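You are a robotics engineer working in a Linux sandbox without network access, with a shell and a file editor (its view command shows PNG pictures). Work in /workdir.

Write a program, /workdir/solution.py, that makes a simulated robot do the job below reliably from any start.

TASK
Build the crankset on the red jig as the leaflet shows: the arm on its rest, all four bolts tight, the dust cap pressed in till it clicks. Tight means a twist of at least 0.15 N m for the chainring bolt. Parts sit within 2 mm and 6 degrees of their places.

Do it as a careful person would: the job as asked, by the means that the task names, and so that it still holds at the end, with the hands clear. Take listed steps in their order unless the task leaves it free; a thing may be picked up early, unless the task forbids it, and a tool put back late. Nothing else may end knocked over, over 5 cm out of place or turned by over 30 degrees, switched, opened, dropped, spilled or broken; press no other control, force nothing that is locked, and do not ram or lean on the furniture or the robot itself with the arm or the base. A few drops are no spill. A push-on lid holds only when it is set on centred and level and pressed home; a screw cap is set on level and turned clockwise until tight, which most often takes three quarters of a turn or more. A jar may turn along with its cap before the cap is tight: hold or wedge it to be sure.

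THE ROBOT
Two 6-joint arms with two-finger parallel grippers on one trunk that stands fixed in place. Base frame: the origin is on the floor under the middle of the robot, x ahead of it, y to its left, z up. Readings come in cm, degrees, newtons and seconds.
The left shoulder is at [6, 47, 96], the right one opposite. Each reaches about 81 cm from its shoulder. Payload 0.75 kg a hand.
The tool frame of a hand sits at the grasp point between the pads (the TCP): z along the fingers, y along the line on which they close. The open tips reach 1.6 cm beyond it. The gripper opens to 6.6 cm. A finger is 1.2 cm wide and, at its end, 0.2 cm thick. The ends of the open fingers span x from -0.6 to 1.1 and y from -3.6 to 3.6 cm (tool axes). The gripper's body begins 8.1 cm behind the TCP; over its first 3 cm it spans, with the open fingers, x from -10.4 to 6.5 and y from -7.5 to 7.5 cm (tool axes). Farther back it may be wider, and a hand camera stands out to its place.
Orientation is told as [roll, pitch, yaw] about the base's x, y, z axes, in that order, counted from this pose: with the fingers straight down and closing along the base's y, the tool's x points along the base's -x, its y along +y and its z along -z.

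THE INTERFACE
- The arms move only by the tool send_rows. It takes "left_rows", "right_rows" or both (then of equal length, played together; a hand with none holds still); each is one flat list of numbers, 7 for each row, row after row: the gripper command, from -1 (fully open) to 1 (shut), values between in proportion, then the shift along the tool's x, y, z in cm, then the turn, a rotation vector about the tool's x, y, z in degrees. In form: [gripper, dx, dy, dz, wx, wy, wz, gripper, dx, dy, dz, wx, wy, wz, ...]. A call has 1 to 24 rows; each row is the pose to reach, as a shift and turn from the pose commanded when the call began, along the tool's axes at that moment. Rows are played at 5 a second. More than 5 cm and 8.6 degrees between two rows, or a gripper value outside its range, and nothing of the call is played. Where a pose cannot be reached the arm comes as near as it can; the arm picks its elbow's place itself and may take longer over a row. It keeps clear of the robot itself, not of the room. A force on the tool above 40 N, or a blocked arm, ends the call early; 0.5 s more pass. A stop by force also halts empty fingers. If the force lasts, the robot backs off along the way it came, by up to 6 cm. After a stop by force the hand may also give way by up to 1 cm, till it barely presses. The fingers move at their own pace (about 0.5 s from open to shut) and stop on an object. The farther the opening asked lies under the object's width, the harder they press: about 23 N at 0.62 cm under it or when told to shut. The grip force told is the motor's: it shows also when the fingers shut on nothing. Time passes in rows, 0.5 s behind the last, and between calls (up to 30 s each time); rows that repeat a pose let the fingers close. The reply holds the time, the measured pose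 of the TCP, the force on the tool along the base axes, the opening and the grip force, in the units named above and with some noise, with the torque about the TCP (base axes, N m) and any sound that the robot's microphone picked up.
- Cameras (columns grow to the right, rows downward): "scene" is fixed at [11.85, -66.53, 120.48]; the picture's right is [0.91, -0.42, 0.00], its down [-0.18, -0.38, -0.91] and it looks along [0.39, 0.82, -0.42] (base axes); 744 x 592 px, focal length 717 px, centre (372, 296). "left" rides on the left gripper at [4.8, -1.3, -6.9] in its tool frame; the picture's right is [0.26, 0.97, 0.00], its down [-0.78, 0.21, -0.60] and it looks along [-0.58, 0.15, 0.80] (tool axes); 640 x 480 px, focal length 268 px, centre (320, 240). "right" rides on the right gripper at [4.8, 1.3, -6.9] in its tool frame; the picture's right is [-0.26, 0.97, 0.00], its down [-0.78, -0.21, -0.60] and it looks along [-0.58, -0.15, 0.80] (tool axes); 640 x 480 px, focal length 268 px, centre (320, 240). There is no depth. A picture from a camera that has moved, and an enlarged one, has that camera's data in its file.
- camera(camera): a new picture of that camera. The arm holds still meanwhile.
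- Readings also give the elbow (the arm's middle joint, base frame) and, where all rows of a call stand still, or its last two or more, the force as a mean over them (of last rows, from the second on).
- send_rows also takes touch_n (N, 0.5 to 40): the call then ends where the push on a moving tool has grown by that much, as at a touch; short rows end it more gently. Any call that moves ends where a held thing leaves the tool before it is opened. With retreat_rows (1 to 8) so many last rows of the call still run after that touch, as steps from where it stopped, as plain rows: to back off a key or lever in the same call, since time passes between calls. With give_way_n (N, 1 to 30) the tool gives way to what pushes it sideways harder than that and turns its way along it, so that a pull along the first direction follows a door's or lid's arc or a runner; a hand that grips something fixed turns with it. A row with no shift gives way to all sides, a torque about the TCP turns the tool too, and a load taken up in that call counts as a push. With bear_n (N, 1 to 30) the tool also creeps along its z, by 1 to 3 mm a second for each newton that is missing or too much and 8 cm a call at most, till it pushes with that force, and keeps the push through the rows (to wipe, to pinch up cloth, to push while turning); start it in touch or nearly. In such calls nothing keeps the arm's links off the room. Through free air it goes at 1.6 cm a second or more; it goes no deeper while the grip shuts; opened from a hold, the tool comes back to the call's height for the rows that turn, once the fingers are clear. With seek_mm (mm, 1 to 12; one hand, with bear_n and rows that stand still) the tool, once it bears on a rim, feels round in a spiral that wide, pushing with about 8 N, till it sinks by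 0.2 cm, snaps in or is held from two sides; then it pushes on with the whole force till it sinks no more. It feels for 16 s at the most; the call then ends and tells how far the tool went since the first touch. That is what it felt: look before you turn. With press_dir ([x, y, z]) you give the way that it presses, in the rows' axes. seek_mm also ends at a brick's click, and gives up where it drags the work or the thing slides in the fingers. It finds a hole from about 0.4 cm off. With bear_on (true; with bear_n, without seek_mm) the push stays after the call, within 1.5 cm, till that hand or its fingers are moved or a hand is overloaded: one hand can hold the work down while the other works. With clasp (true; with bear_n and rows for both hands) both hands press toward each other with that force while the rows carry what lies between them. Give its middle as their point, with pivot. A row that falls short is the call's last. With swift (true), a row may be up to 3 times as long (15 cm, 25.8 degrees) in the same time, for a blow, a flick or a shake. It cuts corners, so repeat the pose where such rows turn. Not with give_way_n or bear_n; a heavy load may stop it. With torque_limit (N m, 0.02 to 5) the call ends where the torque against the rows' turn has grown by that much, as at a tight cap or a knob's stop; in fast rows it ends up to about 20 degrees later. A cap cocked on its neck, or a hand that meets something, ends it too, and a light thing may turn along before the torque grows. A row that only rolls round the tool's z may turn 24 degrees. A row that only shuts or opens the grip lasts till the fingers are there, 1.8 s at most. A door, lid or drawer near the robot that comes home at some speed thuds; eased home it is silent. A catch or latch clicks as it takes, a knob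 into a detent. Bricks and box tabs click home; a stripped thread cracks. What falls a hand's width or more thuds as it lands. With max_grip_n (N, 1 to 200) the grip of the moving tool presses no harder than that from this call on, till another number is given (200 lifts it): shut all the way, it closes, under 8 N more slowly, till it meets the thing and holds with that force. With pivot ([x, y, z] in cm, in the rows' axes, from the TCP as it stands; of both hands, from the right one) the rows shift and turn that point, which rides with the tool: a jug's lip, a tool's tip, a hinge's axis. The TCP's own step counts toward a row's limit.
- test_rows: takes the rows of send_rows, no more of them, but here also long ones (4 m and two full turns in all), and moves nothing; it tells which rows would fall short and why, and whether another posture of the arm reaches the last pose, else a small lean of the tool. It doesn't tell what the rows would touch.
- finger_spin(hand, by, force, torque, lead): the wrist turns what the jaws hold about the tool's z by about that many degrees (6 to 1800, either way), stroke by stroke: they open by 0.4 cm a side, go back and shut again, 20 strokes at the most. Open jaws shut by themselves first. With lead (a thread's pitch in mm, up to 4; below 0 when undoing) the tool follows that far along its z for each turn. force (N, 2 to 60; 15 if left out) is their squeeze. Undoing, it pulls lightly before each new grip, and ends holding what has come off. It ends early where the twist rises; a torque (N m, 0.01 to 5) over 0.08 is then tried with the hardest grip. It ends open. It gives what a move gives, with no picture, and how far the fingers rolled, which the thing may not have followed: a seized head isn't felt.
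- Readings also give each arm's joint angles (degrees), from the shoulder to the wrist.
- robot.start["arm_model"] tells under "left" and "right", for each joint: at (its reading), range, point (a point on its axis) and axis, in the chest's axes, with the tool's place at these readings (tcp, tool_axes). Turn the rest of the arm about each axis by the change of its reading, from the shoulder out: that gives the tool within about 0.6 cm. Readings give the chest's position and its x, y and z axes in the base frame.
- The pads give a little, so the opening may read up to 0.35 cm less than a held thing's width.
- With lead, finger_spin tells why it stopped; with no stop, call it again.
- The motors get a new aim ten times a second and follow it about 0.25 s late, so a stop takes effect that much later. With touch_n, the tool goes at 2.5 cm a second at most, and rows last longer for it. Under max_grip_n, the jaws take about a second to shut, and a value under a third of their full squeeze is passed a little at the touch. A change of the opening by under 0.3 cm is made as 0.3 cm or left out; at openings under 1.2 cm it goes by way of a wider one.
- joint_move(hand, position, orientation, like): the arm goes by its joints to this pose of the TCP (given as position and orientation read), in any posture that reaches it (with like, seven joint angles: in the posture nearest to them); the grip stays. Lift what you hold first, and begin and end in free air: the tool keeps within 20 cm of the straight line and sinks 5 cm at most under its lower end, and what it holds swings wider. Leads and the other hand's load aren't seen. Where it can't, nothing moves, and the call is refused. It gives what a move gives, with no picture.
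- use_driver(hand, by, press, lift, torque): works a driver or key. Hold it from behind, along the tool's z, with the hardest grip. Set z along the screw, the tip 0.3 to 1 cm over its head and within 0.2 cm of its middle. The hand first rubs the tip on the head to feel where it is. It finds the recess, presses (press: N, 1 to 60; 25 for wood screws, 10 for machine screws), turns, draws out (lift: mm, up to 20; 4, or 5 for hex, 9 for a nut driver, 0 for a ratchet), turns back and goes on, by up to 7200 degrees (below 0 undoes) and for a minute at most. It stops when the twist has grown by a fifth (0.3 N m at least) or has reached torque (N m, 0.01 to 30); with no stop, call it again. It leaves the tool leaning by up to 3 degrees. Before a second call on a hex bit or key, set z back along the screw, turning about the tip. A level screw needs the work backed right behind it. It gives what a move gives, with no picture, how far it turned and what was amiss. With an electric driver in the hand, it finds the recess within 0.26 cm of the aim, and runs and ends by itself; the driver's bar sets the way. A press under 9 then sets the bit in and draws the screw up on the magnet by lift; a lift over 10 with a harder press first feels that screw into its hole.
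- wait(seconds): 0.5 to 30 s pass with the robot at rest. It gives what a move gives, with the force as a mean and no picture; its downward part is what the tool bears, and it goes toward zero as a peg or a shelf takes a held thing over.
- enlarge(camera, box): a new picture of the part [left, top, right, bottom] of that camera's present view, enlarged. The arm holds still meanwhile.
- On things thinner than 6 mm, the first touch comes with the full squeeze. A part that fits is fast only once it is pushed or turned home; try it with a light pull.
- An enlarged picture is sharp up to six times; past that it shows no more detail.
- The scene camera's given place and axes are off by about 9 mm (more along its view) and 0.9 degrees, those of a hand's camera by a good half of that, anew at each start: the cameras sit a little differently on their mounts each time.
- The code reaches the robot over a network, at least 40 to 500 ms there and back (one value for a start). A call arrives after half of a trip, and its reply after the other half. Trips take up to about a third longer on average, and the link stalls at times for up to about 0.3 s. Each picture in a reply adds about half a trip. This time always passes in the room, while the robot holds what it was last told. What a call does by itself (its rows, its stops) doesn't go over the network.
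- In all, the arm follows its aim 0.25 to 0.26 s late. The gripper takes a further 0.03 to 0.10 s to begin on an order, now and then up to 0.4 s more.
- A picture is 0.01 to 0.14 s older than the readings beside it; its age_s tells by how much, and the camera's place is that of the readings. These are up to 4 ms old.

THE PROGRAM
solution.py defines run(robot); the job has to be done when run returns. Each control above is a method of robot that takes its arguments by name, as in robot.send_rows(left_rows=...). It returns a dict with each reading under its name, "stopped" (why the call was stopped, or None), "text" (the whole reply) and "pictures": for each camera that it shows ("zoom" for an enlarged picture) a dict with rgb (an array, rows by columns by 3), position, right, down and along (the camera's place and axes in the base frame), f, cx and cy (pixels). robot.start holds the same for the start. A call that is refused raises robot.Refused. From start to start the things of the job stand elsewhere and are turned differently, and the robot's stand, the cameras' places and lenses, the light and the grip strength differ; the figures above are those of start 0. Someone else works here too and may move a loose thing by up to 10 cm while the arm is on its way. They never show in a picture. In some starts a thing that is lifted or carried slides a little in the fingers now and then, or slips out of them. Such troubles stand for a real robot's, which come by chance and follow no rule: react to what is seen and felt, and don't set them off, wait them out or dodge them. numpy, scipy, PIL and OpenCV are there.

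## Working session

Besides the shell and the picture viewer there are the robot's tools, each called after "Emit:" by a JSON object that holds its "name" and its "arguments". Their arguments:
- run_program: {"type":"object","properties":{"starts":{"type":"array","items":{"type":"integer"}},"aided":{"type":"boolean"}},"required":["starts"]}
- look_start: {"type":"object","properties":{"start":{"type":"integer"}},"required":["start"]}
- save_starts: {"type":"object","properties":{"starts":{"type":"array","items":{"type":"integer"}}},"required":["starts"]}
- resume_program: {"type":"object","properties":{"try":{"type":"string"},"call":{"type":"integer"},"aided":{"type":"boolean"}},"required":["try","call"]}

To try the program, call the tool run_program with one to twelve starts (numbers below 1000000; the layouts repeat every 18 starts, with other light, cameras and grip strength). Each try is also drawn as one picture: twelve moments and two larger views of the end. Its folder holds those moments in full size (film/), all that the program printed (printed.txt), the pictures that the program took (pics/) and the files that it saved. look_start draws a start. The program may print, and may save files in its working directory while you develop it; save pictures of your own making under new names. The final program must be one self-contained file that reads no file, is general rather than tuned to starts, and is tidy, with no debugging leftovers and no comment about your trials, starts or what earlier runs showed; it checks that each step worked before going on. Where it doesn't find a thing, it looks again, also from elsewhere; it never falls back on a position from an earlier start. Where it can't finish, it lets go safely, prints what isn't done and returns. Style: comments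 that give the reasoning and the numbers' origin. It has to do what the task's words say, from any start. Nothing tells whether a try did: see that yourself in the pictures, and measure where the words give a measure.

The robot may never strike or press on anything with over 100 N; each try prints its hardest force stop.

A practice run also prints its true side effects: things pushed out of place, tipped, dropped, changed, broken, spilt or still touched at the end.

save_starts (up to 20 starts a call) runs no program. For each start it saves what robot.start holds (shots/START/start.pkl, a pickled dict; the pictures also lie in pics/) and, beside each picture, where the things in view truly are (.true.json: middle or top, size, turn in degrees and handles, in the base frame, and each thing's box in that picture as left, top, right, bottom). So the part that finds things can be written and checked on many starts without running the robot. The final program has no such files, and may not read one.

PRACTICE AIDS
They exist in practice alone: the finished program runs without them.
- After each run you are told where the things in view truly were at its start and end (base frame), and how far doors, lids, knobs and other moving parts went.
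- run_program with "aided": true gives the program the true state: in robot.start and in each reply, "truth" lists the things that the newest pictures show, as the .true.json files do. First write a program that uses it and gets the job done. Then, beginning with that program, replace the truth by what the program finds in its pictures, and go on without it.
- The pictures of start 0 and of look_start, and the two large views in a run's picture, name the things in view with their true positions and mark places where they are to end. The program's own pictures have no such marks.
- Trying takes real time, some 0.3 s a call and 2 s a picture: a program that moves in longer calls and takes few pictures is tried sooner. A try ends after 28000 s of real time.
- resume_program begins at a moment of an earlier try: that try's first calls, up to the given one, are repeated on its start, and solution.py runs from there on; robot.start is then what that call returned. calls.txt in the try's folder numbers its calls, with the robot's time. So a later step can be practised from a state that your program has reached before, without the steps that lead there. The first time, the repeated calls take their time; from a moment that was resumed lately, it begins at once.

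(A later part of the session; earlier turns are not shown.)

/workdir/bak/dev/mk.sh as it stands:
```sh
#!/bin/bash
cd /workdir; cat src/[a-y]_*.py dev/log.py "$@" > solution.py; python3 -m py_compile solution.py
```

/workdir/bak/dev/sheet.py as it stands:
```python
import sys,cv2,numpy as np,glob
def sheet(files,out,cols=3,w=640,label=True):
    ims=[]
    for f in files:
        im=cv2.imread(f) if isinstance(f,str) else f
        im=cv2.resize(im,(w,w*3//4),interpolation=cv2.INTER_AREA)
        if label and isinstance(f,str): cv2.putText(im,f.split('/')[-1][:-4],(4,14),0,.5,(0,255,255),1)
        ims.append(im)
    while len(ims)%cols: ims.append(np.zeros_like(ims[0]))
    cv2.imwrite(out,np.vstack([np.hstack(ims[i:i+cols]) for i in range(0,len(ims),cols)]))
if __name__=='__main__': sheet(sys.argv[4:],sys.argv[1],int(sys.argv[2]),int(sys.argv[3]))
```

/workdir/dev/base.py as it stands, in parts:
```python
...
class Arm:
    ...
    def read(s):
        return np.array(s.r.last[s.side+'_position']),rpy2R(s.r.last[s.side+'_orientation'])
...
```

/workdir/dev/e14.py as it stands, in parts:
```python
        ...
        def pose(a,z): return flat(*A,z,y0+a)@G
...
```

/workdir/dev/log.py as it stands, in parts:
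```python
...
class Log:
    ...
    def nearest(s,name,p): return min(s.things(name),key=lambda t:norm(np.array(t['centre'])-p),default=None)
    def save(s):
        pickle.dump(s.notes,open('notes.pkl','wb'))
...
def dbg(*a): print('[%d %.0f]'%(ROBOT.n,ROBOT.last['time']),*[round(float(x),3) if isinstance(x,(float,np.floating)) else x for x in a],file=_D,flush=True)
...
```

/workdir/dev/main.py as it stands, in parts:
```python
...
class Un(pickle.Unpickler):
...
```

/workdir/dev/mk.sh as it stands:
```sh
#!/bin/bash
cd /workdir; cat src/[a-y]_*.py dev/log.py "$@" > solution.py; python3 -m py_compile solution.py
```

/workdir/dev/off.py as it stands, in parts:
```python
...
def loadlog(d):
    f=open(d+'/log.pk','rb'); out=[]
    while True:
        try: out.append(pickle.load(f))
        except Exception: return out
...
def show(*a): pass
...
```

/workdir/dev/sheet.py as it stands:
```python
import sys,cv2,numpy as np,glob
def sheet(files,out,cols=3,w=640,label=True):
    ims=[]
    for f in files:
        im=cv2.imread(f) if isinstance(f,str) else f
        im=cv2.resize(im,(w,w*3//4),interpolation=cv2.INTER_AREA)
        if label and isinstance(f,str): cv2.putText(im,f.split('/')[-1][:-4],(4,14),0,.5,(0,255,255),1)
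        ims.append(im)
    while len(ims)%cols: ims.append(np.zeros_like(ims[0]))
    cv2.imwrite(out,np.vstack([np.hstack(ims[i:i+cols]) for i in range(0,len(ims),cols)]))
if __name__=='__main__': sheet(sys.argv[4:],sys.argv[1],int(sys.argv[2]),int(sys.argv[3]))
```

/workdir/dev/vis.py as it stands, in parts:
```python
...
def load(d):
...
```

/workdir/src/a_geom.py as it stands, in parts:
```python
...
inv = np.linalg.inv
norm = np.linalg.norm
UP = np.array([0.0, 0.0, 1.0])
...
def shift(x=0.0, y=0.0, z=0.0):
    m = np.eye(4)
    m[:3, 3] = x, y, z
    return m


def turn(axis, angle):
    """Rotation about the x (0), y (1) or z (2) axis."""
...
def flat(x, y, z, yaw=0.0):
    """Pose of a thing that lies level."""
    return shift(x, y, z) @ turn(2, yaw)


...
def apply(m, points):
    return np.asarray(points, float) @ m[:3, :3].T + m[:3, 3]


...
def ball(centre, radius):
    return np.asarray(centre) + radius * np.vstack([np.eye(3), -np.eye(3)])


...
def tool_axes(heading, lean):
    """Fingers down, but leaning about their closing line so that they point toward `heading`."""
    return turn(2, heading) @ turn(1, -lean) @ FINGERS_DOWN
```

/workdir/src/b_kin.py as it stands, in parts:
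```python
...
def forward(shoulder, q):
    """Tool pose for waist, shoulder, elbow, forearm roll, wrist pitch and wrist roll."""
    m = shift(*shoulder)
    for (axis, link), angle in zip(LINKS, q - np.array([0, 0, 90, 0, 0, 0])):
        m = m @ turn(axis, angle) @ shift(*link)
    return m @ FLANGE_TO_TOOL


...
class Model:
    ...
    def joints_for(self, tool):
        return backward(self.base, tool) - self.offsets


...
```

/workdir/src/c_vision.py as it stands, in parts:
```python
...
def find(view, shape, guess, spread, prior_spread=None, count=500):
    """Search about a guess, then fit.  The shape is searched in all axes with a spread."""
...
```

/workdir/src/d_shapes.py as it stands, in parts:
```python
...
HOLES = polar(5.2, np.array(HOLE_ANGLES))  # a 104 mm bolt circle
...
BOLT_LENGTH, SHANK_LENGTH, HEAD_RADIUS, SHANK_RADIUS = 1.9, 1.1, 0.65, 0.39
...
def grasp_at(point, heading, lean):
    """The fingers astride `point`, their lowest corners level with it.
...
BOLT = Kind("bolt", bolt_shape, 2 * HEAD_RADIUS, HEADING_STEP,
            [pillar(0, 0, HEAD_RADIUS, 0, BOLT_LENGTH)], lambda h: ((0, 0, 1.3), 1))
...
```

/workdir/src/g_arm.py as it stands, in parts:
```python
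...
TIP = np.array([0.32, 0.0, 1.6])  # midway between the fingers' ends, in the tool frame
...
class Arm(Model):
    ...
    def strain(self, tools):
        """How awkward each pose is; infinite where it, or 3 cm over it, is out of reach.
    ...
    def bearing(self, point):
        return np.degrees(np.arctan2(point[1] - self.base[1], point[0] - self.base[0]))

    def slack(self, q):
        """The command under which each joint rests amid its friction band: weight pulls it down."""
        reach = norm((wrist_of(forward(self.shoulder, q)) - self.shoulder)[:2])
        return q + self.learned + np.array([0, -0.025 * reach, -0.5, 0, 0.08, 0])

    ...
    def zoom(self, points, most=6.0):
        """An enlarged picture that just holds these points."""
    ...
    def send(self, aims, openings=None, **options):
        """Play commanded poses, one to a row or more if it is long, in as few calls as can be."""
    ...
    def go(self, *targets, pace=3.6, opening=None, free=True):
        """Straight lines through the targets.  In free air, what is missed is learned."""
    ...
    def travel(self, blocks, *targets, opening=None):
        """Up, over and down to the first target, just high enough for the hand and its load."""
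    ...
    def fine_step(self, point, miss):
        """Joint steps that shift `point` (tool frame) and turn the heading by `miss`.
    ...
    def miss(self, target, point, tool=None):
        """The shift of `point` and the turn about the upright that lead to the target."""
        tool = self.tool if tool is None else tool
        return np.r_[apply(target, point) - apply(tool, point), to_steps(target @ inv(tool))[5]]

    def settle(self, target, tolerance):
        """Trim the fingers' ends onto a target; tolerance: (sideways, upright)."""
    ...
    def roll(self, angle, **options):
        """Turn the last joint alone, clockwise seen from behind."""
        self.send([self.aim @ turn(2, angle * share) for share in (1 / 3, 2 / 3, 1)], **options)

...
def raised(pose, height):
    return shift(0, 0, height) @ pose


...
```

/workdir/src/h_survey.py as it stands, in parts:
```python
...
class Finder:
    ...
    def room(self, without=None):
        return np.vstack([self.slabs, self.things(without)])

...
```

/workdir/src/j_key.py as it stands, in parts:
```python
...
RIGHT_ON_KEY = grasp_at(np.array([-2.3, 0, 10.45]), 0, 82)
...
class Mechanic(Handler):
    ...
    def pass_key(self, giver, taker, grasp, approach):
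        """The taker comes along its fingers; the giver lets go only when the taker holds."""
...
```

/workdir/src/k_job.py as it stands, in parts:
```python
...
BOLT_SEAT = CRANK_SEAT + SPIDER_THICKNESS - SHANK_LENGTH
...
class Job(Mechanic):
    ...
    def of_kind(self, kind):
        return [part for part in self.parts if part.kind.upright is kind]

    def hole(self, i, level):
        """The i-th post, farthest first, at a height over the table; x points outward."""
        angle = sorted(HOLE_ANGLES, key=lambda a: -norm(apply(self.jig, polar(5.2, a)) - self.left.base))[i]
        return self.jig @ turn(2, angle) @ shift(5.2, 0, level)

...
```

```bash
cd /workdir; cat dev/off.py | head -150; cat dev/plan18.py; ls runs; ls runs/024_start29 | head -30
```

```text
"""offline harness: loads the modules of src/ and logged pictures"""
import pickle,glob,sys,time,os
for _f in sorted(glob.glob('/workdir/src/[a-y]_*.py')): exec(compile(open(_f).read(),_f,'exec'))
np.set_printoptions(precision=2,suppress=True,linewidth=170)
sys.path.insert(0,'/workdir/dev')
from sheet import sheet
OArm=Model
def loadrun(d):
    arms={s:OArm(s) for s in('left','right')}; V=[]
    for i,(n,k,r) in enumerate(pickle.load(open(d+'/log.pkl','rb'))):
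        if 'left_position' in r:
            for s in arms: arms[s].width=r[s+'_width']
        for c,p in r['pictures'].items():
            c2=k.get('camera',c)
            if c2=='scene': continue
            v=View(arms[c2],p); v.zoom=c=='zoom'; v.truth=r.get('truth'); v.call=i; V.append(v)
    return arms,V
def canvas(v,k=1,gamma=1.):
    im=np.ascontiguousarray(v.rgb[...,::-1])
    if gamma!=1: im=(255*(im/255.)**gamma).astype('u1')
    return cv2.resize(im,None,fx=k,fy=k,interpolation=cv2.INTER_CUBIC) if k!=1 else im.copy()
def dots(im,u,k=1,col=(0,255,255),r=12):
    for a in u:
        if np.abs(a).max()<3000: cv2.circle(im,(int(((a[0]+.5)*k-.5)*16),int(((a[1]+.5)*k-.5)*16)),r,col,-1,cv2.LINE_AA,4)
    return im
def draw(v,shape,pose,k=1,im=None,col=(0,255,255),gamma=1.,txt=None):
    if im is None: im=canvas(v,k,gamma)
    e=v.edges_of(shape,pose); dots(im,v.pixels(apply(pose,e[:,:3])),k,col,16)
    if txt: cv2.putText(im,txt,(5,25),0,.8,(255,255,0),2)
    return im
def top(v,pose,x0,x1,y0,y1,z,s,grid=1):
    X,Y=np.meshgrid(np.arange(x0,x1,1/s),np.arange(y1,y0,-1/s))
    im=sample(canvas(v,1,.7),v.pixels(apply(pose,np.stack([X,Y,0*X+z],-1))),cv2.BORDER_CONSTANT)
    if grid:
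        for x in np.arange(np.ceil(x0),x1,grid):
            for y in np.arange(np.ceil(y0),y1,grid): cv2.circle(im,(int(round((x-x0)*s)),int(round((y1-y)*s))),2 if x==0 or y==0 else 1,(255,255,0),-1)
    return im
def fitdims(items,make,dims,keys,rounds=(5,4,3,2,2,2,2),verbose=True):
    """items: [views, pose, spread]; joint GN over poses and dims (make(dims)->shape with fixed point count apart from hiding)"""
    for reach in rounds:
        H=np.eye(len(keys))/.3**2; G=np.zeros(len(keys)); K=[]
        for it in items:
            views,pose,spread=it[:3]
            if len(it)<4: it.append(pose)
            rows=[]
            for v in views:
                eye=apply(inv(pose),v.camera[:3,3]); E=make(dims,eye,False); vis=make(dims,eye,True)
                ok=np.isin(E.view([('',float)]*6)[:,0],vis.view([('',float)]*6)[:,0])&v.shows(apply(pose,E[:,:3]))
                m=inv(v.camera)@pose; u,n=v.trace(m,E); q,o=v.nearest_edges(u,n,reach); ok&=o
                f=lambda m,E:((v.project(apply(m,E[ok,:3]))-q[ok])*n[ok]).sum(1)
                r=f(m,E); w=1/np.sqrt(max(.5,reach/4)**2+r**2)*min(1,(60/max(1,len(r)))**.5)
                Jp=[(f(m@from_steps(np.eye(6)[i]*1e-3),E)-r)/1e-3 for i in range(6)]; Js=[]
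                for k in keys:
                    E2=make({**dims,k:dims[k]+1e-4},eye,False); Js.append((f(m,E2)-r)/1e-4 if len(E2)==len(E) else 0*r)
                rows.append(np.c_[np.array(Jp).T,np.array(Js).T,r]*w[:,None])
            rows.append(np.c_[np.diag(1/np.array(spread)),np.zeros((6,len(keys))),to_steps(inv(it[3])@pose)/spread])
            B=np.vstack(rows); k=np.linalg.lstsq(B[:,:6],B[:,6:],rcond=None)[0]; Z=B[:,6:]-B[:,:6]@k
            H+=Z[:,:-1].T@Z[:,:-1]; G+=Z[:,:-1].T@Z[:,-1]; K.append(k)
        d=-np.linalg.solve(H,G)
        for k,x in zip(keys,d): dims[k]+=x
        for it,k in zip(items,K): it[1]=it[1]@from_steps(-k@np.r_[d,1])
    if verbose: print({k:'%.3f(%.3f)'%(dims[k],s) for k,s in zip(keys,np.sqrt(np.diag(inv(H))))})
    return dims
def survey(k):
    arms,V=loadrun(f'/workdir/runs/004_start{k}'); C=pickle.load(open('/workdir/dev/cal4.pkl','rb')); P={}
    for s,a in arms.items(): o,a.mount,a.gains,P[s]=C[k,s]; a.set_offsets(o)
    return arms,V,P['left'],P['right']
def truth(v,name): return [t for t in v.truth if t['name']==name]
COL=dict(k=(0,0,0),r=(0,0,255),g=(0,160,0),b=(255,0,0),m=(255,0,255),c=(200,200,0),y=(0,180,220))
def plot(series,xl,yl,w=260,h=240,step=None,title='',line=False):
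    im=np.full((h,w,3),255,'u1'); f=lambda x,y:(int((x-xl[0])/(xl[1]-xl[0])*w),int((yl[1]-y)/(yl[1]-yl[0])*h))
    step=step or (yl[1]-yl[0])/8
    for y in np.arange(np.ceil(yl[0]/step)*step,yl[1],step):
        cv2.line(im,f(xl[0],y),f(xl[1],y),(120,)*3 if abs(y)<1e-9 else (220,)*3); cv2.putText(im,'%g'%round(y,3),f(xl[0],y),0,.33,(0,0,0))
    cv2.line(im,f(0,yl[0]),f(0,yl[1]),(120,)*3); cv2.rectangle(im,(0,0),(w-1,h-1),(0,0,0)); cv2.putText(im,title,(40,12),0,.4,(0,0,0))
    for X,Y,c in series:
        P=[f(x,np.clip(y,*yl)) for x,y in zip(X,Y)]
        for p in P: cv2.circle(im,p,2,COL[c],-1)
        if line: cv2.polylines(im,[np.array(P)],False,COL[c])
    return im
def loadlog(d):
    f=open(d+'/log.pk','rb'); out=[]
    while True:
        try: out.append(pickle.load(f))
        except Exception: return out
class Run:
    """pictures of a run by call number, with the arms' calibration as noted by show()"""
    def __init__(s,d):
        d=d if d.startswith('/') else '/workdir/runs/'+d
        s.log=loadlog(d); s.notes=pickle.load(open(d+'/notes.pkl','rb')); s.shows=[n for n in s.notes if n[0]=='show']; s.arms={k:Model(k) for k in('left','right')}
        for n in s.shows: a=s.arms[n[3]]; a.set_offsets(n[4]); a.mount,a.gains=n[5],n[6]; a.base=n[8] if len(n)>8 else a.base
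        s.pics=[i for i,(n,k,r) in enumerate(s.log) if r['pictures']]
    def view(s,i,side=None):
        n,k,r=s.log[i]; side=side or k['camera']; p=dict(r['pictures'].get(side) or r['pictures']['zoom']); p['rgb']=cv2.imdecode(p['rgb'],1)
        a=s.arms[side]; a.width=next(x[2][side+'_width'] for x in s.log[i::-1] if side+'_width' in x[2])
        v=View(a,p); v.truth=r.get('truth'); v.call=i; return v
def dbg(*a): pass
def show(*a): pass
import json
def layout(k):
    T=json.load(open(f'/workdir/shots/{k}/pics/000_scene.true.json'))['things']
    b=np.array([t['centre'] for t in T if t['name']=='chainring bolt']); s=np.array([t['centre'] for t in T if t['name']=='chainring spacer']); c=[t for t in T if t['name']=='crank'][0]
    d=s[np.argmin(s[:,1])]-s[np.argmax(s[:,1])]; yaw=np.degrees(np.arctan2(d[1],d[0]))
    B=flat(*b.mean(0)[:2],74,yaw)@shift(12.1,5.7); return T,B
JIGS={0:(58.2,27),1:(52.8,21.5),2:(57.7,27.8),3:(53.6,22.5),4:(53,12),5:(47.1,27.6),6:(49.6,6),7:(47.3,15.5),8:(63,11.4),9:(49.6,11.7),10:(53.3,6.5),11:(48.6,16.8),12:(48.2,5),13:(49.4,17.2),14:(58.8,20.8),15:(59.2,21.8),16:(49.1,13.2),17:(57.5,21.3)}
def overview(k):
    R=Run(f'020_start{k}'); T,_=layout(k); O=[n for n in R.shows if n[1]=='over']
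    return R,T,O[0][7][0],O[-1][7][0]
S20=(20,21,22,24,26,27,28,29,30,33,34,35)
"""dry run of the planner on all layouts"""
exec(open('/workdir/dev/off.py').read())
class Fake:
    Refused=Exception; notes=[]
def world(k):
    T,B=layout(k); r=Fake(); r.start=pickle.load(open(f'/workdir/shots/{k}/start.pkl','rb')); H=Job(r)
    JY={}
    H.board=B; H.jig=J=flat(*JIGS[k],74,JY.get(k,yaw_of(B)))
    for kk in (k+18,):
        if kk in S20: _,_,H.jig,H.board=overview(kk); J,B=H.jig,H.board
    H.furnish(J,JIG_BLOCKS); H.furnish(B,BOARD_BLOCKS)
    H.parts=[Part(kind,B@place) for kind,places in((SPACER,SPACER_PEGS),(BOLT,BOLT_CUPS),(CRANK,[CRANK_STAND])) for place in places]
    seen=[]
    for kk in (k,k+18):
        for f in glob.glob(f'/workdir/shots/{kk}/pics/*.true.json'):
            for t in json.load(open(f))['things']:
                if any(t['name']==s['name'] and norm(np.array(t['centre'])-s['centre'])<1 for s in seen): continue
                seen.append(t)
    for t in seen:
        x,y,z=t['centre']; lv=74+1.7*(z>75.6)
        if t['name']=='sleeve nut': H.parts.append(Part(NUT.forms[t['tilt']>45],flat(x,y,lv,t['yaw'])))
        if t['name']=='dust cap': H.parts.append(Part(CAP,flat(x,y,lv)))
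        if 'chainring'==t['name'][6:]: H.parts.append(Part(SMALL_RING if t['name'][0]=='s' else LARGE_RING,flat(x,y,76.9,t['yaw'])))
    s,l=H.of_kind(SMALL_RING)[0],H.of_kind(LARGE_RING)[0]; d=s.pose[:3,3]-l.pose[:3,3]
    H.furnish(flat(*(s.pose+l.pose)[:2,3]/2,74,np.degrees(np.arctan2(d[1],d[0]))),RING_BOARD_BLOCKS)
    g=apply(inv(B),TABLE_GRID.reshape(-1,3)); ok=(g[:,1]>-15)&(g[:,1]<15)&(g[:,0]<28)&(g[:,0]>-50)
    for b in H.slabs[1:]: ok&=~within(b,TABLE_GRID)
    H.bare=ok.reshape(H.bare.shape).astype('u1'); H.parts.sort(key=lambda p:norm(p.pose[:3,3]-H.left.base))
    return H
def dry(k):
    H=world(k); out=[]
    def best(arm,part,goal):
        t=transfers(part.kind,*(H.grasp_costs(arm,part,p) for p in(part.pose,goal))); i=np.unravel_index(np.argmin(t),t.shape); return '%s%.0f/%d'%(arm.side[0],t[i],LEANS[i[2]])
    def move(arm,part,goal): out.append(best(arm,part,goal)+'>'); part.pose=goal
    H.move=move
    def fit_part(part,goal,*a):
        for _ in range(3):
            if part.kind is not part.kind.upright: out.append('U'); H.stand_up(part)
        H.bring_in_reach(part,goal); out.append(best(H.left,part,goal)+' '); part.pose=H.plan(H.left,part,goal)[1]
    H.fit_part=fit_part
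    def tighten(i):
        p=H.of_kind(BOLT)[i]; s=H.hole(i,BOLT_SEAT); l,a,b=H.longest_stroke(p,np.array([raised(s,.74),s])); out.append('[%d/%d] '%(a-b,l)); p.pose=s
    for n,f,*a in H.steps()[2:-1]:
        if 'finding' in n: continue
        if n[-1] not in '234' and 'tight' not in n: out.append('\n     '*(n[:4] in('bolt',))+n[:2].upper()+':')
        try: (tighten if 'tight' in n else f)(*a)
        except (Mishap,IndexError) as e: out.append('XXX ')
    print('%2d'%k,''.join(out),flush=True)
if __name__=='__main__':
    for k in map(int,sys.argv[1:]): t=time.time(); dry(k)
002_start0
003_start0
004_start0
004_start13
004_start5
004_start7
006_start0
006_start7
006_start8
007_start1
007_start10
007_start7
008_start10
009_start10
010_start1
010_start10
010_start7
011_start12
011_start6
012_start12
012_start5
013_start1
013_start13
013_start5
014_start1
015_start1
016_start1
016_start14
017_start14
018_start14
019_start0
019_start1
019_start14
020_start20
020_start21
020_start22
020_start24
020_start26
020_start27
020_start28
020_start29
020_start30
020_start33
020_start34
020_start35
021_start1
021_start13
021_start24
021_start29
022_start1
022_start13
023_start1
023_start13
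023_start5
023_start7
024_start1
024_start13
024_start29
024_start5
025_start29
calls.txt
ck00_0.pkl
ck01_18.pkl
ck02_35.pkl
ck03_64.pkl
ck04_94.pkl
ck05_129.pkl
ck06_160.pkl
ck07_164.pkl
ck08_179.pkl
ck09_206.pkl
ck10_238.pkl
ck11_266.pkl
ck12_296.pkl
ck13_309.pkl
ck14_340.pkl
ck15_354.pkl
ck16_368.pkl
ck17_381.pkl
ck18_407.pkl
ck19_413.pkl
ck20_423.pkl
ck21_433.pkl
dbg.txt
film
film.png
log.pk
notes.pkl
pics
printed.txt
```

```bash
cd /workdir; cat > /tmp/q.py <<'E'
exec(open('/workdir/dev/off.py').read())
L=loadlog('/workdir/runs/025_start29')
for n,k,r in L[20:34]:
    t=r.get('truth'); print(n,list(r['pictures']),None if t is None else len(t), [ (x['centre'],x['yaw']) for x in t or () if 'key' in x['name']])
print([x for x in L[22][2].keys()])
for n,k,r in L[::-1]:
    if r.get('truth'): print([ {a:b for a,b in x.items() if a!='box'} for x in r['truth'] if 'bolt' in x['name'] or 'key' in x['name']]); break
E
python3 /tmp/q.py; tail -25 runs/024_start29/dbg.txt | cut -c1-170; cat runs/025_start29/printed.txt | cut -c1-400 | tail
```

```text
send_rows [] 16 []
send_rows [] 16 []
send_rows [] 16 []
enlarge ['zoom'] 16 []
send_rows [] 16 []
send_rows [] 16 []
enlarge ['zoom'] 16 []
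send_rows [] 16 []
send_rows [] 16 []
send_rows [] 16 []
send_rows [] 16 []
send_rows [] 16 []
send_rows [] 16 []
enlarge ['zoom'] 16 []
['stopped', 'text', 'time', 'left_position', 'left_orientation', 'left_contact_force', 'left_ft_torque', 'left_width', 'left_grip_force', 'left_joint angles', 'left_elbow', 'right_position', 'right_orientation', 'right_contact_force', 'right_ft_torque', 'right_width', 'right_grip_force', 'right_joint angles', 'right_elbow', "left joints allow a turn about the tool's z of", 'chest position', 'chest axes', 'truth', 'pictures']
[{'name': 'chainring bolt', 'centre': [51.7, 12.7, 80.3], 'size': [1.3, 1.3, 1.9], 'yaw': -35.0, 'tilt': 0, 'foot_top_z': [79.4, 81.3]}, {'name': 'chainring bolt', 'centre': [44.3, 12.7, 80.3], 'size': [1.3, 1.3, 1.9], 'yaw': 61.0, 'tilt': 0, 'foot_top_z': [79.3, 81.2]}, {'name': 'chainring bolt', 'centre': [51.7, 20.1, 80.3], 'size': [1.3, 1.3, 1.9], 'yaw': -76.0, 'tilt': 0, 'foot_top_z': [79.4, 81.3]}, {'name': 'chainring bolt', 'centre': [44.3, 20.1, 80.1], 'size': [1.3, 1.3, 1.9], 'yaw': -89.0, 'tilt': 0, 'foot_top_z': [79.1, 81.0]}]
[393 712]   plan left 0.058 lean 5
[395 717]   sight bolt 0.759 [ 0.22 -0.35 -0.07 -0.    0.01 -0.  ]
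[395 717]   plan left 0.058 lean 5
[397 720]      tap [0.61 0.01 1.83] 0.216
[398 722]      tap [-1.4  -0.52  0.11] -0.192
[399 723]   gripped [-0.12  0.09  0.01 -0.19] width 1.17 33.2
[402 728]   load 0.774 [ 0.03 -0.02 -0.02  0.13 -1.02  0.  ]
[402 728]   mark 0.474 [-0.01  0.02  0.06  0.01 -0.01 -0.29] tilt 0.853
[403 730]      tap [-0.13 -0.03  2.48] -0.04
[407 734]   sight bolt 0.907 [-0.04 -0.06  0.18 -0.02  0.01 -0.  ]
[407 734] == 18 taking the hex key
[412 747]   key gripped [-0.04 -0.03  0.31 -0.05] 1.7
[413 750] == 19 handing the hex key over
[417 763]      tap [-0.25 -0.44  2.14] -0.037
[418 764]      tap [ 0.01  0.   -1.89] -0.044
[419 766]      tap [ 0.25 -0.06  2.24] -0.035
[420 768]      tap [ 0.13 -0.19 -0.98] -0.142
[423 772] == 20 measuring the hex key
[426 776]   shaft 1.0 [0.48 0.43] -0.148 [-44.53  28.32  58.03  -0.88  94.58 -94.88]
[428 778]   shaft 1.0 [-0.02  0.05] 0.133 [-44.57  28.91  57.22  -0.76  95.12 -15.43]
[430 781]   shaft 1.0 [0.27 0.27] -0.356 [-44.56  28.94  57.29  -0.7   94.99  64.29]
[432 783]   shaft 0.953 [0.57 0.65] -0.025 [-44.64  29.01  57.24  -0.6   94.93 144.32]
[432 783]   key [-0.34 -0.04] [-0.    0.26] [0.12 0.03]
[433 788] == 21 tightening bolt 1
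[433 788] END
```

```bash
cd /workdir; cat > dev/e19.py <<'E'
RESUME='/workdir/runs/024_start29/ck20_423.pkl'
def tr(p,name='chainring bolt'):
    t=ROBOT.nearest(name,p); return t
def rubtest(H,i,lean,variants):
    L=H.left; seat=H.hole(i,BOLT_SEAT); part=min(H.of_kind(BOLT),key=lambda p:norm(p.pose[:3,3]-seat[:3,3])); P=part.pose[:3,3]+UP
    hd=L.bearing(P)
    def hand(z): return shift(*seat[:3,3])@grasp_at(np.array([0,0,SHANK_LENGTH+z]),hd,lean)@shift(0.4*np.sin(np.radians(lean)))
    L.travel(H.room(),raised(hand(.3),3.5),opening=2.1)
    v=L.zoom(ball(apply(part.pose,1.3*UP),1.7)); f=find(v,head_shape,part.pose,(.15,.15,.1,.1,.1,.01)); show('head',v,(head_shape,f.pose)); dbg('head',i,f.share,f.pose[:3,3]-part.pose[:3,3],tr(P)['foot_top_z'])
    seat=flat(*f.pose[:2,3],seat[2,3])
    T=hand(.3); L.go(raised(T,2),T,pace=2.5); dbg('miss',L.settle(T,(.1,.1)))
    base=L.slack(L.q); R=turn(2,hd)[:3,:3]
    SX,SY=L.fine_step(TIP,[*R[:,0],0]),L.fine_step(TIP,[*R[:,1],0])
    SX=np.eye(6)[4]*SX[4] if lean<10 else np.eye(6)[4]*np.degrees(-1/21.5); SY[[1,4]]=0; dbg('SX',SX,'SY',SY)
    for name,cyc,reps in variants:
        for k in range(2):
            t0=tr(P); tm=L.reply['time']
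            rows=[base+x*SX+y*SY for x,y in cyc*reps]
            L.send([forward(L.shoulder,c) for c in rows],swift=True)
            t1=tr(P); dbg('  ',name,'turn',(t0['yaw']-t1['yaw']+40)%360-40,'per',len(rows),'rows dt',L.reply['time']-tm,t1['centre'],t1['tilt'],t1['foot_top_z'],'at',(R.T@L.miss(T,TIP)[:3]*-10).round(1),'w',L.width)
    L.send([forward(L.shoulder,base)]); L.go(raised(T,3.5),free=False)
    v=L.zoom(ball(apply(part.pose,1.3*UP),1.7)); show('after',v,(head_shape,f.pose))
def c4(a,b): return [(-a,-b),(a,-b),(a,b),(-a,b)]
def c6(a,b): return [(-a,-b),(0,-b),(a,-b),(a,b),(0,b),(-a,b)]
def c8(a,b): return [(-a,-b),(-a,-b),(0,-b),(a,-b),(a,b),(a,b),(0,b),(-a,b)]
def c10(a,b): return [(-a,-b),(-a/2,-b),(0,-b),(a/2,-b),(a,-b),(a,b),(a/2,b),(0,b),(-a/2,b),(-a,b)]
def run(robot):
    robot=Log(robot)
    try:
        H,first=Un(open(RESUME,'rb')).load(); L,R=H.arms
        H.pass_key(L,R,RIGHT_ON_KEY,(4,)); R.go(raised(H.key_grasp,10))
        rubtest(H,3,0,[('c8 .5 1',c8(.5,1),1),('c8 .5 2',c8(.5,2),1),('c6 .6 1',c6(.6,1),2),('c6 .6 2',c6(.6,2),2),('c4 .6 1.5',c4(.6,1.5),2),('c4 .8 2.5',c4(.8,2.5),2),('c10 .5 1.5',c10(.5,1.5),1)])
        rubtest(H,0,25,[('c8 .5 1',c8(.5,1),1),('c8 .5 2',c8(.5,2),1),('c6 .6 1.5',c6(.6,1.5),2),('c4 .6 1.5',c4(.6,1.5),2)])
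    except Mishap as e: dbg('MISHAP',e)
    except Exception: print(traceback.format_exc()[-900:])
    finally: robot.save()
E
dev/mk.sh dev/main.py dev/e19.py
```

```text
(no output)
```

Emit:
{"name": "resume_program", "arguments": {"try": "024_start29", "call": 423, "aided": true}}

```text
start 29: the program ran to its end; ended at 869 s after 46 calls; force stops 0; side effects: crk key is still touched; picture: runs/026_start29/film.png
truly, at the start (base frame, cm): small chainring middle [44.3, 38.4, 77.0], turned -102.0 degrees; large chainring middle [48.1, 56.4, 77.0], turned -102.0 degrees; crank middle [47.1, -17.8, 77.8], turned -90.0 degrees; sleeve nut middle [28.3, -31.6, 74.8], turned -172.0 degrees; chainring spacer middle [38.9, -19.5, 76.9], turned -90.0 degrees; sleeve nut middle [30.0, -22.4, 74.8], turned -34.0 degrees; chainring spacer middle [38.9, -23.5, 76.9], turned -90.0 degrees; sleeve nut middle [55.6, -17.7, 74.8], turned -116.0 degrees; chainring spacer middle [38.9, -27.5, 76.9], turned -90.0 degrees; sleeve nut middle [43.0, -39.0, 74.8], turned 99.0 degrees; chainring spacer middle [38.9, -31.5, 76.9], turned -90.0 degrees; dust cap middle [30.1, -0.8, 74.6], turned 109.0 degrees; chainring bolt middle [34.7, -7.5, 76.9], turned -90.0 degrees; chainring bolt middle [34.7, -11.5, 76.9], turned -90.0 degrees; chainring bolt middle [38.9, -7.5, 76.9], turned -90.0 degrees; chainring bolt middle [38.9, -11.5, 76.9], turned -90.0 degrees
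truly, at the end (base frame, cm): small chainring middle [48.0, 16.5, 78.4], turned -90.0 degrees; large chainring middle [48.0, 16.5, 79.1], turned -90.0 degrees; crank middle [48.0, 9.7, 80.6], turned -90.0 degrees; sleeve nut middle [51.7, 12.7, 78.8], turned -31.0 degrees; dust cap middle [30.1, -0.8, 74.6], turned 109.0 degrees; chainring bolt middle [51.7, 12.7, 80.3], turned -52.0 degrees; chainring bolt middle [44.3, 12.7, 80.3], turned -55.0 degrees; t-handle hex key middle [48.1, -34.9, 91.6], turned -90.0 degrees; crank jig middle [48.0, 10.0, 77.2], turned -90.0 degrees; crankset leaflet middle [76.7, 15.7, 87.3], turned -101.0 degrees; crank board middle [42.5, -21.5, 77.1], turned -90.0 degrees; blue lead middle [57.6, -37.6, 74.3]; blue plug middle [59.5, -47.1, 74.6], turned 0.0 degrees; green lead middle [65.3, -37.5, 74.3]; green plug middle [63.3, -47.1, 74.6], turned 0.0 degrees; green plug middle [67.3, -47.1, 74.6], turned 0.0 degrees
```

```bash
cd /workdir; cat runs/026*/dbg.txt | cut -c1-170
```

```text
[8 789] head 3 0.908 [-0.04  0.02  0.16] [79.4, 81.3]
[10 792]      tap [ 0.35 -0.44  2.  ] -0.02
[11 794]      tap [-0.44  0.    0.61] -0.027
[11 794] miss [-0.04  0.03  0.06 -0.03]
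[11 794] SX [-0.   -0.   -0.   -0.   -2.64 -0.  ] SY [ 0.    0.    0.    3.12  0.   -1.65]
[12 796]    c8 .5 1 turn 0.0 per 8 rows dt 2.4 [44.4, 20.2, 80.4] 2 [79.4, 81.3] at [-2.2  5.3  0.6] w 2.11
[13 799]    c8 .5 1 turn 0.0 per 8 rows dt 2.4 [44.4, 20.2, 80.4] 3 [79.4, 81.4] at [-1.9  5.5  1.3] w 2.12
[14 801]    c8 .5 2 turn 1.0 per 8 rows dt 2.5 [44.5, 20.5, 80.4] 11 [79.3, 81.5] at [-0.3  9.5  2.4] w 2.14
[15 804]    c8 .5 2 turn 0.0 per 8 rows dt 2.4 [44.6, 20.5, 80.4] 11 [79.3, 81.5] at [0.4 9.7 2.6] w 2.14
[16 807]    c6 .6 1 turn 1.0 per 12 rows dt 3.2 [44.4, 20.2, 80.4] 3 [79.4, 81.4] at [-2.2  5.8  2.5] w 2.11
[17 810]    c6 .6 1 turn 0.0 per 12 rows dt 3.1 [44.4, 20.2, 80.4] 3 [79.4, 81.4] at [-0.3  5.6  2.4] w 2.11
[18 813]    c6 .6 2 turn 19.0 per 12 rows dt 3.2 [44.5, 20.5, 80.4] 12 [79.3, 81.5] at [ 0.3 10.1  2.6] w 2.14
[19 816]    c6 .6 2 turn 6.0 per 12 rows dt 3.2 [44.5, 20.5, 80.4] 12 [79.3, 81.5] at [0.6 9.8 3.6] w 2.14
[20 819]    c4 .6 1.5 turn 6.0 per 8 rows dt 2.4 [44.4, 20.4, 80.4] 7 [79.3, 81.4] at [-0.6  7.7  2.5] w 2.12
[21 822]    c4 .6 1.5 turn 4.0 per 8 rows dt 2.6 [44.4, 20.3, 80.4] 6 [79.3, 81.4] at [-0.8  7.3  2.4] w 2.12
[22 824]    c4 .8 2.5 turn 23.0 per 8 rows dt 2.3 [44.6, 20.6, 80.4] 15 [79.3, 81.5] at [-1.6 11.6  3. ] w 2.18
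[23 826]    c4 .8 2.5 turn 37.0 per 8 rows dt 2.4 [44.6, 20.6, 80.4] 15 [79.3, 81.6] at [-3.8 11.2  2.9] w 2.16
[24 829]    c10 .5 1.5 turn -1.0 per 10 rows dt 2.7 [44.5, 20.3, 80.4] 7 [79.3, 81.4] at [-1.9  7.4  2.3] w 2.12
[25 832]    c10 .5 1.5 turn 0.0 per 10 rows dt 2.8 [44.4, 20.3, 80.4] 7 [79.3, 81.4] at [-0.7  7.5  2.6] w 2.12
[30 836] head 0 0.806 [-0.08  0.04  0.13] [79.4, 81.3]
[32 840]      tap [-3.33 -2.05 -5.65] -0.141
[33 842]      tap [-2.92 -1.89 -5.38] -0.469
[34 844]      tap [-2.75 -1.87 -5.25] -0.613
[35 846]      tap [-4.04 -2.59 -3.52] -0.424
[35 846] miss [-0.48  0.02 -0.35 -0.42]
[35 846] SX [-0.   -0.   -0.   -0.   -2.66 -0.  ] SY [ 0.    0.    0.    4.86  0.   -2.84]
[36 848]    c8 .5 1 turn -1.0 per 8 rows dt 2.3 [51.7, 12.9, 80.4] 3 [79.4, 81.4] at [3.1 5.6 3.6] w 2.12
[37 850]    c8 .5 1 turn 0.0 per 8 rows dt 2.4 [51.7, 12.8, 80.3] 2 [79.4, 81.3] at [3.4 5.2 3.7] w 2.12
[38 853]    c8 .5 2 turn 5.0 per 8 rows dt 2.4 [51.7, 13.2, 80.4] 11 [79.3, 81.5] at [3.5 8.8 4.6] w 2.12
[39 855]    c8 .5 2 turn 3.0 per 8 rows dt 2.4 [51.7, 13.2, 80.4] 11 [79.3, 81.5] at [3.5 8.8 4.6] w 2.14
[40 858]    c6 .6 1.5 turn 1.0 per 12 rows dt 3.1 [51.7, 13.0, 80.4] 7 [79.3, 81.4] at [2.9 6.8 4.3] w 2.12
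[41 862]    c6 .6 1.5 turn 6.0 per 12 rows dt 3.3 [51.7, 12.9, 80.4] 5 [79.3, 81.4] at [2.8 6.6 4.6] w 2.12
[42 864]    c4 .6 1.5 turn 1.0 per 8 rows dt 2.4 [51.7, 13.0, 80.4] 8 [79.3, 81.5] at [2.  7.4 5. ] w 2.12
[43 866]    c4 .6 1.5 turn 1.0 per 8 rows dt 2.4 [51.7, 12.9, 80.4] 5 [79.3, 81.4] at [3.  6.7 4.5] w 2.12
```

```bash
cd /workdir; for s in 13 29; do sed -n '/== 18/,/== 22/p' runs/021_start$s/dbg.txt | cut -c1-150 | head -40; done
```

```text
[401 778] == 18 bolt 3
[401 778]   plan left 1.912 lean 25
[403 782]   sight bolt 0.705 [ 0.3   0.49 -0.03  0.04 -0.01  0.  ]
[403 782]   plan left 2.13 lean 25
[405 786]      tap [ 1.17 -0.05  3.44] 0.085
[406 787]      tap [-0.36  1.2  -0.93] 0.112
[407 788]   gripped [ 0.09  0.09 -0.09  0.11] width 1.05 27.8
[410 793]   load 0.767 [-0.06  0.01  0.02 -1.49 -2.53  0.  ]
[410 793]   mark 0.487 [-0.03 -0.09 -0.09 -0.01  0.   -0.25] tilt 2.682
[412 795]      tap [-0.62  0.05  1.06] 0.155
[413 797]      tap [-0.49  0.39  0.86] -0.105
[414 798]      tap [-0.24  0.64  0.89] -0.117
[415 800]      tap [-0.51  0.08  1.16] -0.212
[416 802]      tap [-0.8   0.34  0.86] 0.282
[418 802]   load 0.812 [ 0.02  0.   -0.    1.54 -4.34 -0.  ]
[418 802]   mark 0.474 [-0.06 -0.04 -0.04  0.01  0.   -0.25] tilt 4.888
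[420 805]      tap [-0.07  0.46  1.53] 0.113
[424 808]   sight bolt 0.836 [-0.07 -0.02  0.12  0.04 -0.04  0.  ]
[424 808] == 19 tightening bolt 3
[424 808]   strokes 20 80
[426 810]   head 0.867 [ 0.01 -0.08  0.86  0.04  0.05 -0.  ]
[452 938]   head 0.796 [0.01 0.05 0.11 0.03 0.02 0.  ]
[452 938] == 20 bolt 4
[452 938]   plan left 3.369 lean 30
[454 941]   sight bolt 0.746 [ 0.26  0.48 -0.04  0.03 -0.06  0.  ]
[454 941]   plan left 3.587 lean 30
[456 944]   gripped [-0.04 -0.08  0.07  0.05] width 1.08 28.2
[459 949]   load 0.791 [-0.08 -0.    0.12 -0.61 -2.11  0.  ]
[459 949]   mark 0.64 [-0.08 -0.06 -0.01  0.02  0.02 -0.01] tilt 1.667
[461 951]      tap [-1.79 -1.16 -1.05] 0.284
[462 953]      tap [1.24 0.3  1.78] -0.379
[466 956]   sight bolt 0.777 [-0.06 -0.08  0.18 -0.04 -0.02  0.  ]
[466 956] == 21 tightening bolt 4
[466 956]   strokes 0 180
[468 958]   head 0.98 [0.   0.07 0.92 0.05 0.01 0.  ]
[490 1057]   head 0.98 [ 0.03 -0.07  0.13  0.01  0.03 -0.  ]
[490 1057] == 22 dust cap
[434 938] == 18 bolt 3
[434 938]   plan left 2.134 lean 25
[436 943]   sight bolt 0.696 [ 0.3  -0.17 -0.06  0.02 -0.02 -0.  ]
[436 943]   plan left 2.224 lean 25
[438 947]      tap [0.79 0.65 2.16] 0.116
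[439 948]      tap [ 0.29 -0.54 -1.58] -0.299
[440 950]      tap [ 0.42 -0.62  0.59] -0.032
[441 951]   gripped [-0.04 -0.07  0.06 -0.03] width 1.05 32.8
[444 956]   load 0.736 [ 0.01 -0.01  0.08 -0.04 -2.26  0.  ]
[444 956]   mark 0.461 [-0.03 -0.09 -0.07  0.01  0.02 -0.36] tilt 2.121
[446 959]      tap [-0.77  0.29  1.76] -0.093
[450 963]   sight bolt 0.821 [-0.09 -0.07  0.13 -0.01 -0.02 -0.  ]
[450 963] == 19 tightening bolt 3
[450 963]   strokes 20 80
[452 965]   head 0.816 [ 0.06 -0.11  0.88  0.02  0.04  0.  ]
[478 1098]   head 0.776 [ 0.01 -0.02  0.14  0.02  0.04 -0.  ]
[478 1098] == 20 bolt 4
[478 1098]   direct 3.706 relay 2.718 right [37.  1. 74.] 0.0
[479 1104]   plan right 0.161 lean 5
[481 1108]   sight bolt 0.802 [ 0.09 -0.08  0.24  0.01  0.03  0.  ]
[481 1108]   plan right 0.161 lean 5
[483 1111]   gripped [ 0.12  0.04  0.   -0.11] width 1.05 33.0
[486 1115]   load 0.9 [ 0.07  0.    0.03 -0.09 -2.89 -0.  ]
[487 1118]   down 0.082 0.382 [7.0, 11.2, -2.3]
[490 1125]   plan left 0.058 lean 5
[492 1130]   sight bolt 0.815 [ 0.2  -0.35 -0.   -0.    0.01 -0.  ]
[492 1130]   plan left 0.058 lean 5
[494 1133]      tap [0.9  0.37 1.81] 0.167
[495 1135]      tap [ 0.6  -0.83  0.1 ] -0.156
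[496 1136]   gripped [-0.04 -0.1   0.01 -0.16] width 1.05 32.8
[499 1141]   load 0.885 [ 0.02 -0.01  0.06 -0.48 -1.75 -0.  ]
[499 1141]   mark 0.368 [ 0.09  0.03 -0.06 -0.    0.02  0.43] tilt 1.656
[501 1144]      tap [0.25 0.44 1.41] 0.186
[502 1146]      tap [-0.25  0.44  1.51] -0.109
[506 1150]   sight bolt 0.887 [-0.08 -0.1   0.18 -0.03  0.02  0.  ]
[506 1150] == 21 tightening bolt 4
[506 1150]   strokes 0 180
[508 1151]   head 0.99 [0.11 0.11 0.91 0.01 0.01 0.  ]
[530 1258]   head 0.918 [-0.25 -0.24  0.17  0.    0.03  0.  ]
[530 1258] == 22 dust cap
```

```bash
cd /workdir; mkdir -p bak/src_026; cp src/*.py bak/src_026/; cat > /tmp/q.py <<'E'
exec(open('/workdir/dev/off.py').read())
class Fake: Refused=Exception; notes=[]
r=Fake(); r.start=pickle.load(open('/workdir/shots/0/start.pkl','rb')); L,R=Arm(r,'left'),Arm(r,'right'); R.bend=-1
FULL_STRETCH=59.0
def lk(lean): return shift(-0.3,0,10.9)@tool_axes(180,lean)@shift(-0.32,0,-0.9)
for M in [(31,2,85,67),(33,0,85,70),(34,2,85,70),(35,0,85,72),(33,4,85,66),(36,-2,85,75),(33,0,88,70)]:
    m=flat(*M); print(M,'R',np.array([R.strain(m@RIGHT_ON_KEY@shift(z=-b)) for b in(0,8)]),R.joints_for(m@RIGHT_ON_KEY).round(),'L',np.array([[L.strain(m@lk(l)@shift(z=-b)) for b in(0,7)] for l in(28,36,44)]).ravel())
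for c in [(58,26.4),(53,21.4),(53,11.4),(48,26.4),(48,6.4),(48,16.4),(63,11.4),(48,11.4),(53,6.4),(58,21.4)]:
    J=flat(*c,74,-90); out=[]
    for lean in(24,28,32,36,40,45):
        w=[]
        for h in HOLES:
            top=apply(J,h+6.55*UP); y=np.arange(0,360,5); s=L.strain(np.array([flat(*top,a)@inv(np.eye(4))@lk(lean) for a in y]))
            st=np.max([np.roll(s,k) for k in range(7)],0); w.append(st.reshape(6,-1).min(0).max())
        out.append(max(w))
    print(c,np.array(out))
E
python3 /tmp/q.py; grep -h "slipped\|MISHAP" runs/*/dbg.txt | cut -d']' -f2 | cut -c1-90 | sort | uniq -c | sort -rn | head -20
```

```text
(31, 2, 85, 67) R [0.02 0.03] [ 60.  15. 128. -10. -46.   6.] L [0.55 0.53 0.79 0.76 1.12 1.06]
(33, 0, 85, 70) R [0.13 0.19] [ 53.  15. 129. -23. -48.  14.] L [0.49 0.53 0.72 0.69 1.03 0.99]
(34, 2, 85, 70) R [0.13 0.18] [ 53.  18. 124. -23. -46.  14.] L [0.53 0.52 0.76 0.73 1.08 1.03]
(35, 0, 85, 72) R [0.24 0.34] [ 49.  17. 125. -32. -48.  19.] L [0.48 0.71 0.7  0.67 1.   0.96]
(33, 4, 85, 66) R [0.02 0.03] [ 59.  19. 122. -10. -43.   6.] L [0.61 0.59 0.85 0.81 1.17 1.1 ]
(36, -2, 85, 75) R [0.41 0.58] [ 43.  17. 126. -42. -52.  24.] L [0.79 1.31 0.61 0.61 0.91 0.89]
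(33, 0, 88, 70) R [0.16 0.25] [ 53.  10. 128. -26. -43.  17.] L [0.5  1.   0.66 0.64 0.94 0.91]
(58, 26.4) [2.12 1.4  0.94 0.82 1.23 2.55]
(53, 21.4) [0.83 0.57 0.69 0.98 1.33 2.42]
(53, 11.4) [ inf  inf  inf 2.45 1.8  2.4 ]
(48, 26.4) [0.5  0.64 0.82 1.29 1.57 2.22]
(48, 6.4) [ inf  inf  inf 2.23 1.66 2.4 ]
(48, 16.4) [0.47 0.59 0.74 1.2  1.49 2.31]
(63, 11.4) [inf inf inf inf inf inf]
(48, 11.4) [1.79 1.18 0.8  0.86 1.31 2.39]
(53, 6.4) [inf inf inf inf inf inf]
(58, 21.4) [ inf  inf 2.2  1.55 1.18 2.23]
     12  MISHAP the dust cap has not clicked
      8  MISHAP the left arm stopped: stopped in row 5 (left hand): the force on the tool passed i
      6  MISHAP the sleeve nut is not where it was
      4  MISHAP the spacer is not where it was
      3  MISHAP the spacer is not in the fingers
      3  MISHAP the left arm stopped: stopped in row 3 (left hand): the force on the tool passed i
      2  MISHAP the left arm stopped: stopped in row 3 (left hand): the held thing left the tool; 
      2  MISHAP the bolt does not go in
      2  MISHAP fell
      1  MISHAP the small chainring has not stayed in its place
      1  MISHAP the right arm stopped: stopped in row 3 (right hand): the held thing left the tool
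      1  MISHAP the right arm stopped: stopped in row 3 (right hand): the force on the tool passed
      1  MISHAP the left arm stopped: stopped in row 7 (left hand): the held thing left the tool; 
      1  MISHAP the left arm stopped: stopped in row 4 (left hand): the force on the tool passed i
      1  MISHAP the left arm stopped: stopped in row 24 (left hand): the held thing left the tool;
      1  MISHAP the left arm stopped: stopped in row 22 (left hand): the held thing left the tool;
      1  MISHAP the left arm stopped: stopped in row 2 (left hand): the force on the tool passed i
      1  MISHAP the left arm stopped: stopped in row 10 (left hand): the held thing left the tool;
      1  MISHAP the left arm stopped: stopped in row 10 (left hand): the arm was blocked (hand on 
      1  MISHAP the crank is not where it was
```

```bash
cd /workdir; grep -B2 -A1 "left the tool" runs/*/dbg.txt | cut -c1-175 | sed 's/runs\///; s/dbg.txt//; s/MISHAP the //'
```

```text
018_start14/-[30 344] limit 0.45 at -49.6 F [-17.4, 6.2, 3.2] T [0.04, -0.19, 0.14] w 1.18 33.0 [-0.3  0.6 -1.1] None
018_start14/-[32 346]     (([61.7, 17.7, 79.6], 1, -65.0, [78.6, 80.6]), (1, -155.0, [78.0, 79.7]))
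018_start14/:[35 352]    stop at 49.9 F [1.3, -1.3, 0.5] T [0.13, 0.03, -0.01] w 0.0 25.3 [0.6 1.2 0.5] stopped in row 13 (left hand): the held thing left the tool
018_start14/-[37 354] undo at 49.8 F [-10.6, 7.4, -1.1] T [-0.07, -0.28, -0.11] w 2.21 0.1 [ 0.7  1.1 -0.8] None
--
021_start1/-[352 576]      tap [-0.57  0.29  0.15] 0.055
021_start1/-[353 577]   gripped [-0.01  0.06  0.01  0.06] width 3.22 32.8
021_start1/:[355 580] left arm stopped: stopped in row 3 (left hand): the held thing left the tool; the commanded pose is now the measured one
021_start1/-[362 588]   large crank 0.615 117 [38.61 11.37 73.93] 163.267
--
021_start1/-[446 802]   strokes 0 180
021_start1/-[448 804]   head 0.939 [-0.03  0.01  0.94 -0.01  0.03 -0.  ]
021_start1/:[459 863] left arm stopped: stopped in row 10 (left hand): the held thing left the tool; the commanded pose is now the measured one
021_start1/-[464 869]   strokes 0 180
021_start1/-[466 870]   head 0.469 [-0.02  0.17 -0.49 -0.02  0.    0.  ]
021_start1/:[468 882] left arm stopped: stopped in row 24 (left hand): the held thing left the tool; the commanded pose is now the measured one
021_start1/-[473 887]   strokes 0 180
021_start1/-[475 889]   head 0.459 [-0.23  0.59 -0.2  -0.03 -0.02  0.  ]
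021_start1/:[478 906] left arm stopped: stopped in row 22 (left hand): the held thing left the tool; the commanded pose is now the measured one
021_start1/-[483 912]   strokes 0 180
--
021_start13/-[281 437]      tap [-0.47 -0.52 -0.39] -0.01
021_start13/-[282 438]   gripped [ 0.   -0.07 -0.04 -0.01] width 3.25 28.2
021_start13/:[283 440] right arm stopped: stopped in row 3 (right hand): the held thing left the tool; the commanded pose is now the measured one
021_start13/-[290 449]   large crank 0.821 123 [ 47.06 -10.37  76.57] -88.564
--
024_start1/-[488 766]   load 0.205 [-0.23 -0.02 -0.01 -1.21 -1.31 -0.  ]
024_start1/-[488 766]   load 0.727 [ 0.68  0.08  0.15 -0.82  8.62 -0.  ]
024_start1/:[489 768] left arm stopped: stopped in row 3 (left hand): the held thing left the tool; the commanded pose is now the measured one
024_start1/-[497 777]   speck bolt True 0.347 98 [42.79 11.62 74.05]
--
024_start5/-[362 693]   plan left 0.175 lean 0
024_start5/-[364 697]   gripped [ 0.11 -0.1   0.05 -0.21] width 1.4 33.5
024_start5/:[366 701] left arm stopped: stopped in row 7 (left hand): the held thing left the tool; the commanded pose is now the measured one
024_start5/-[373 711]   large large chainring 0.945 311 [46.24 49.74 76.81] 79.215
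--
025_start29/-[158 1047]  STROKE 5 try 0 roll -160
025_start29/-[159 1049]    turn [ -3.6   0.3 -11. ] roll -5.3 lag 0.26 F [-8.15  0.04 -1.5 ] Tz -0.02 w 1.68  
025_start29/:[160 1051]    turn [ -3.1  -0.1 -11.8] roll 80.6 lag 66.42 F [-0.33 -0.69  0.5 ] Tz -0.04 w 0.0 : stopped in row 5 (left hand): the held thing left th
025_start29/-[161 1051]     TRUTH turned [([44.3, 12.7, 80.3], 61.0, 0)]
```

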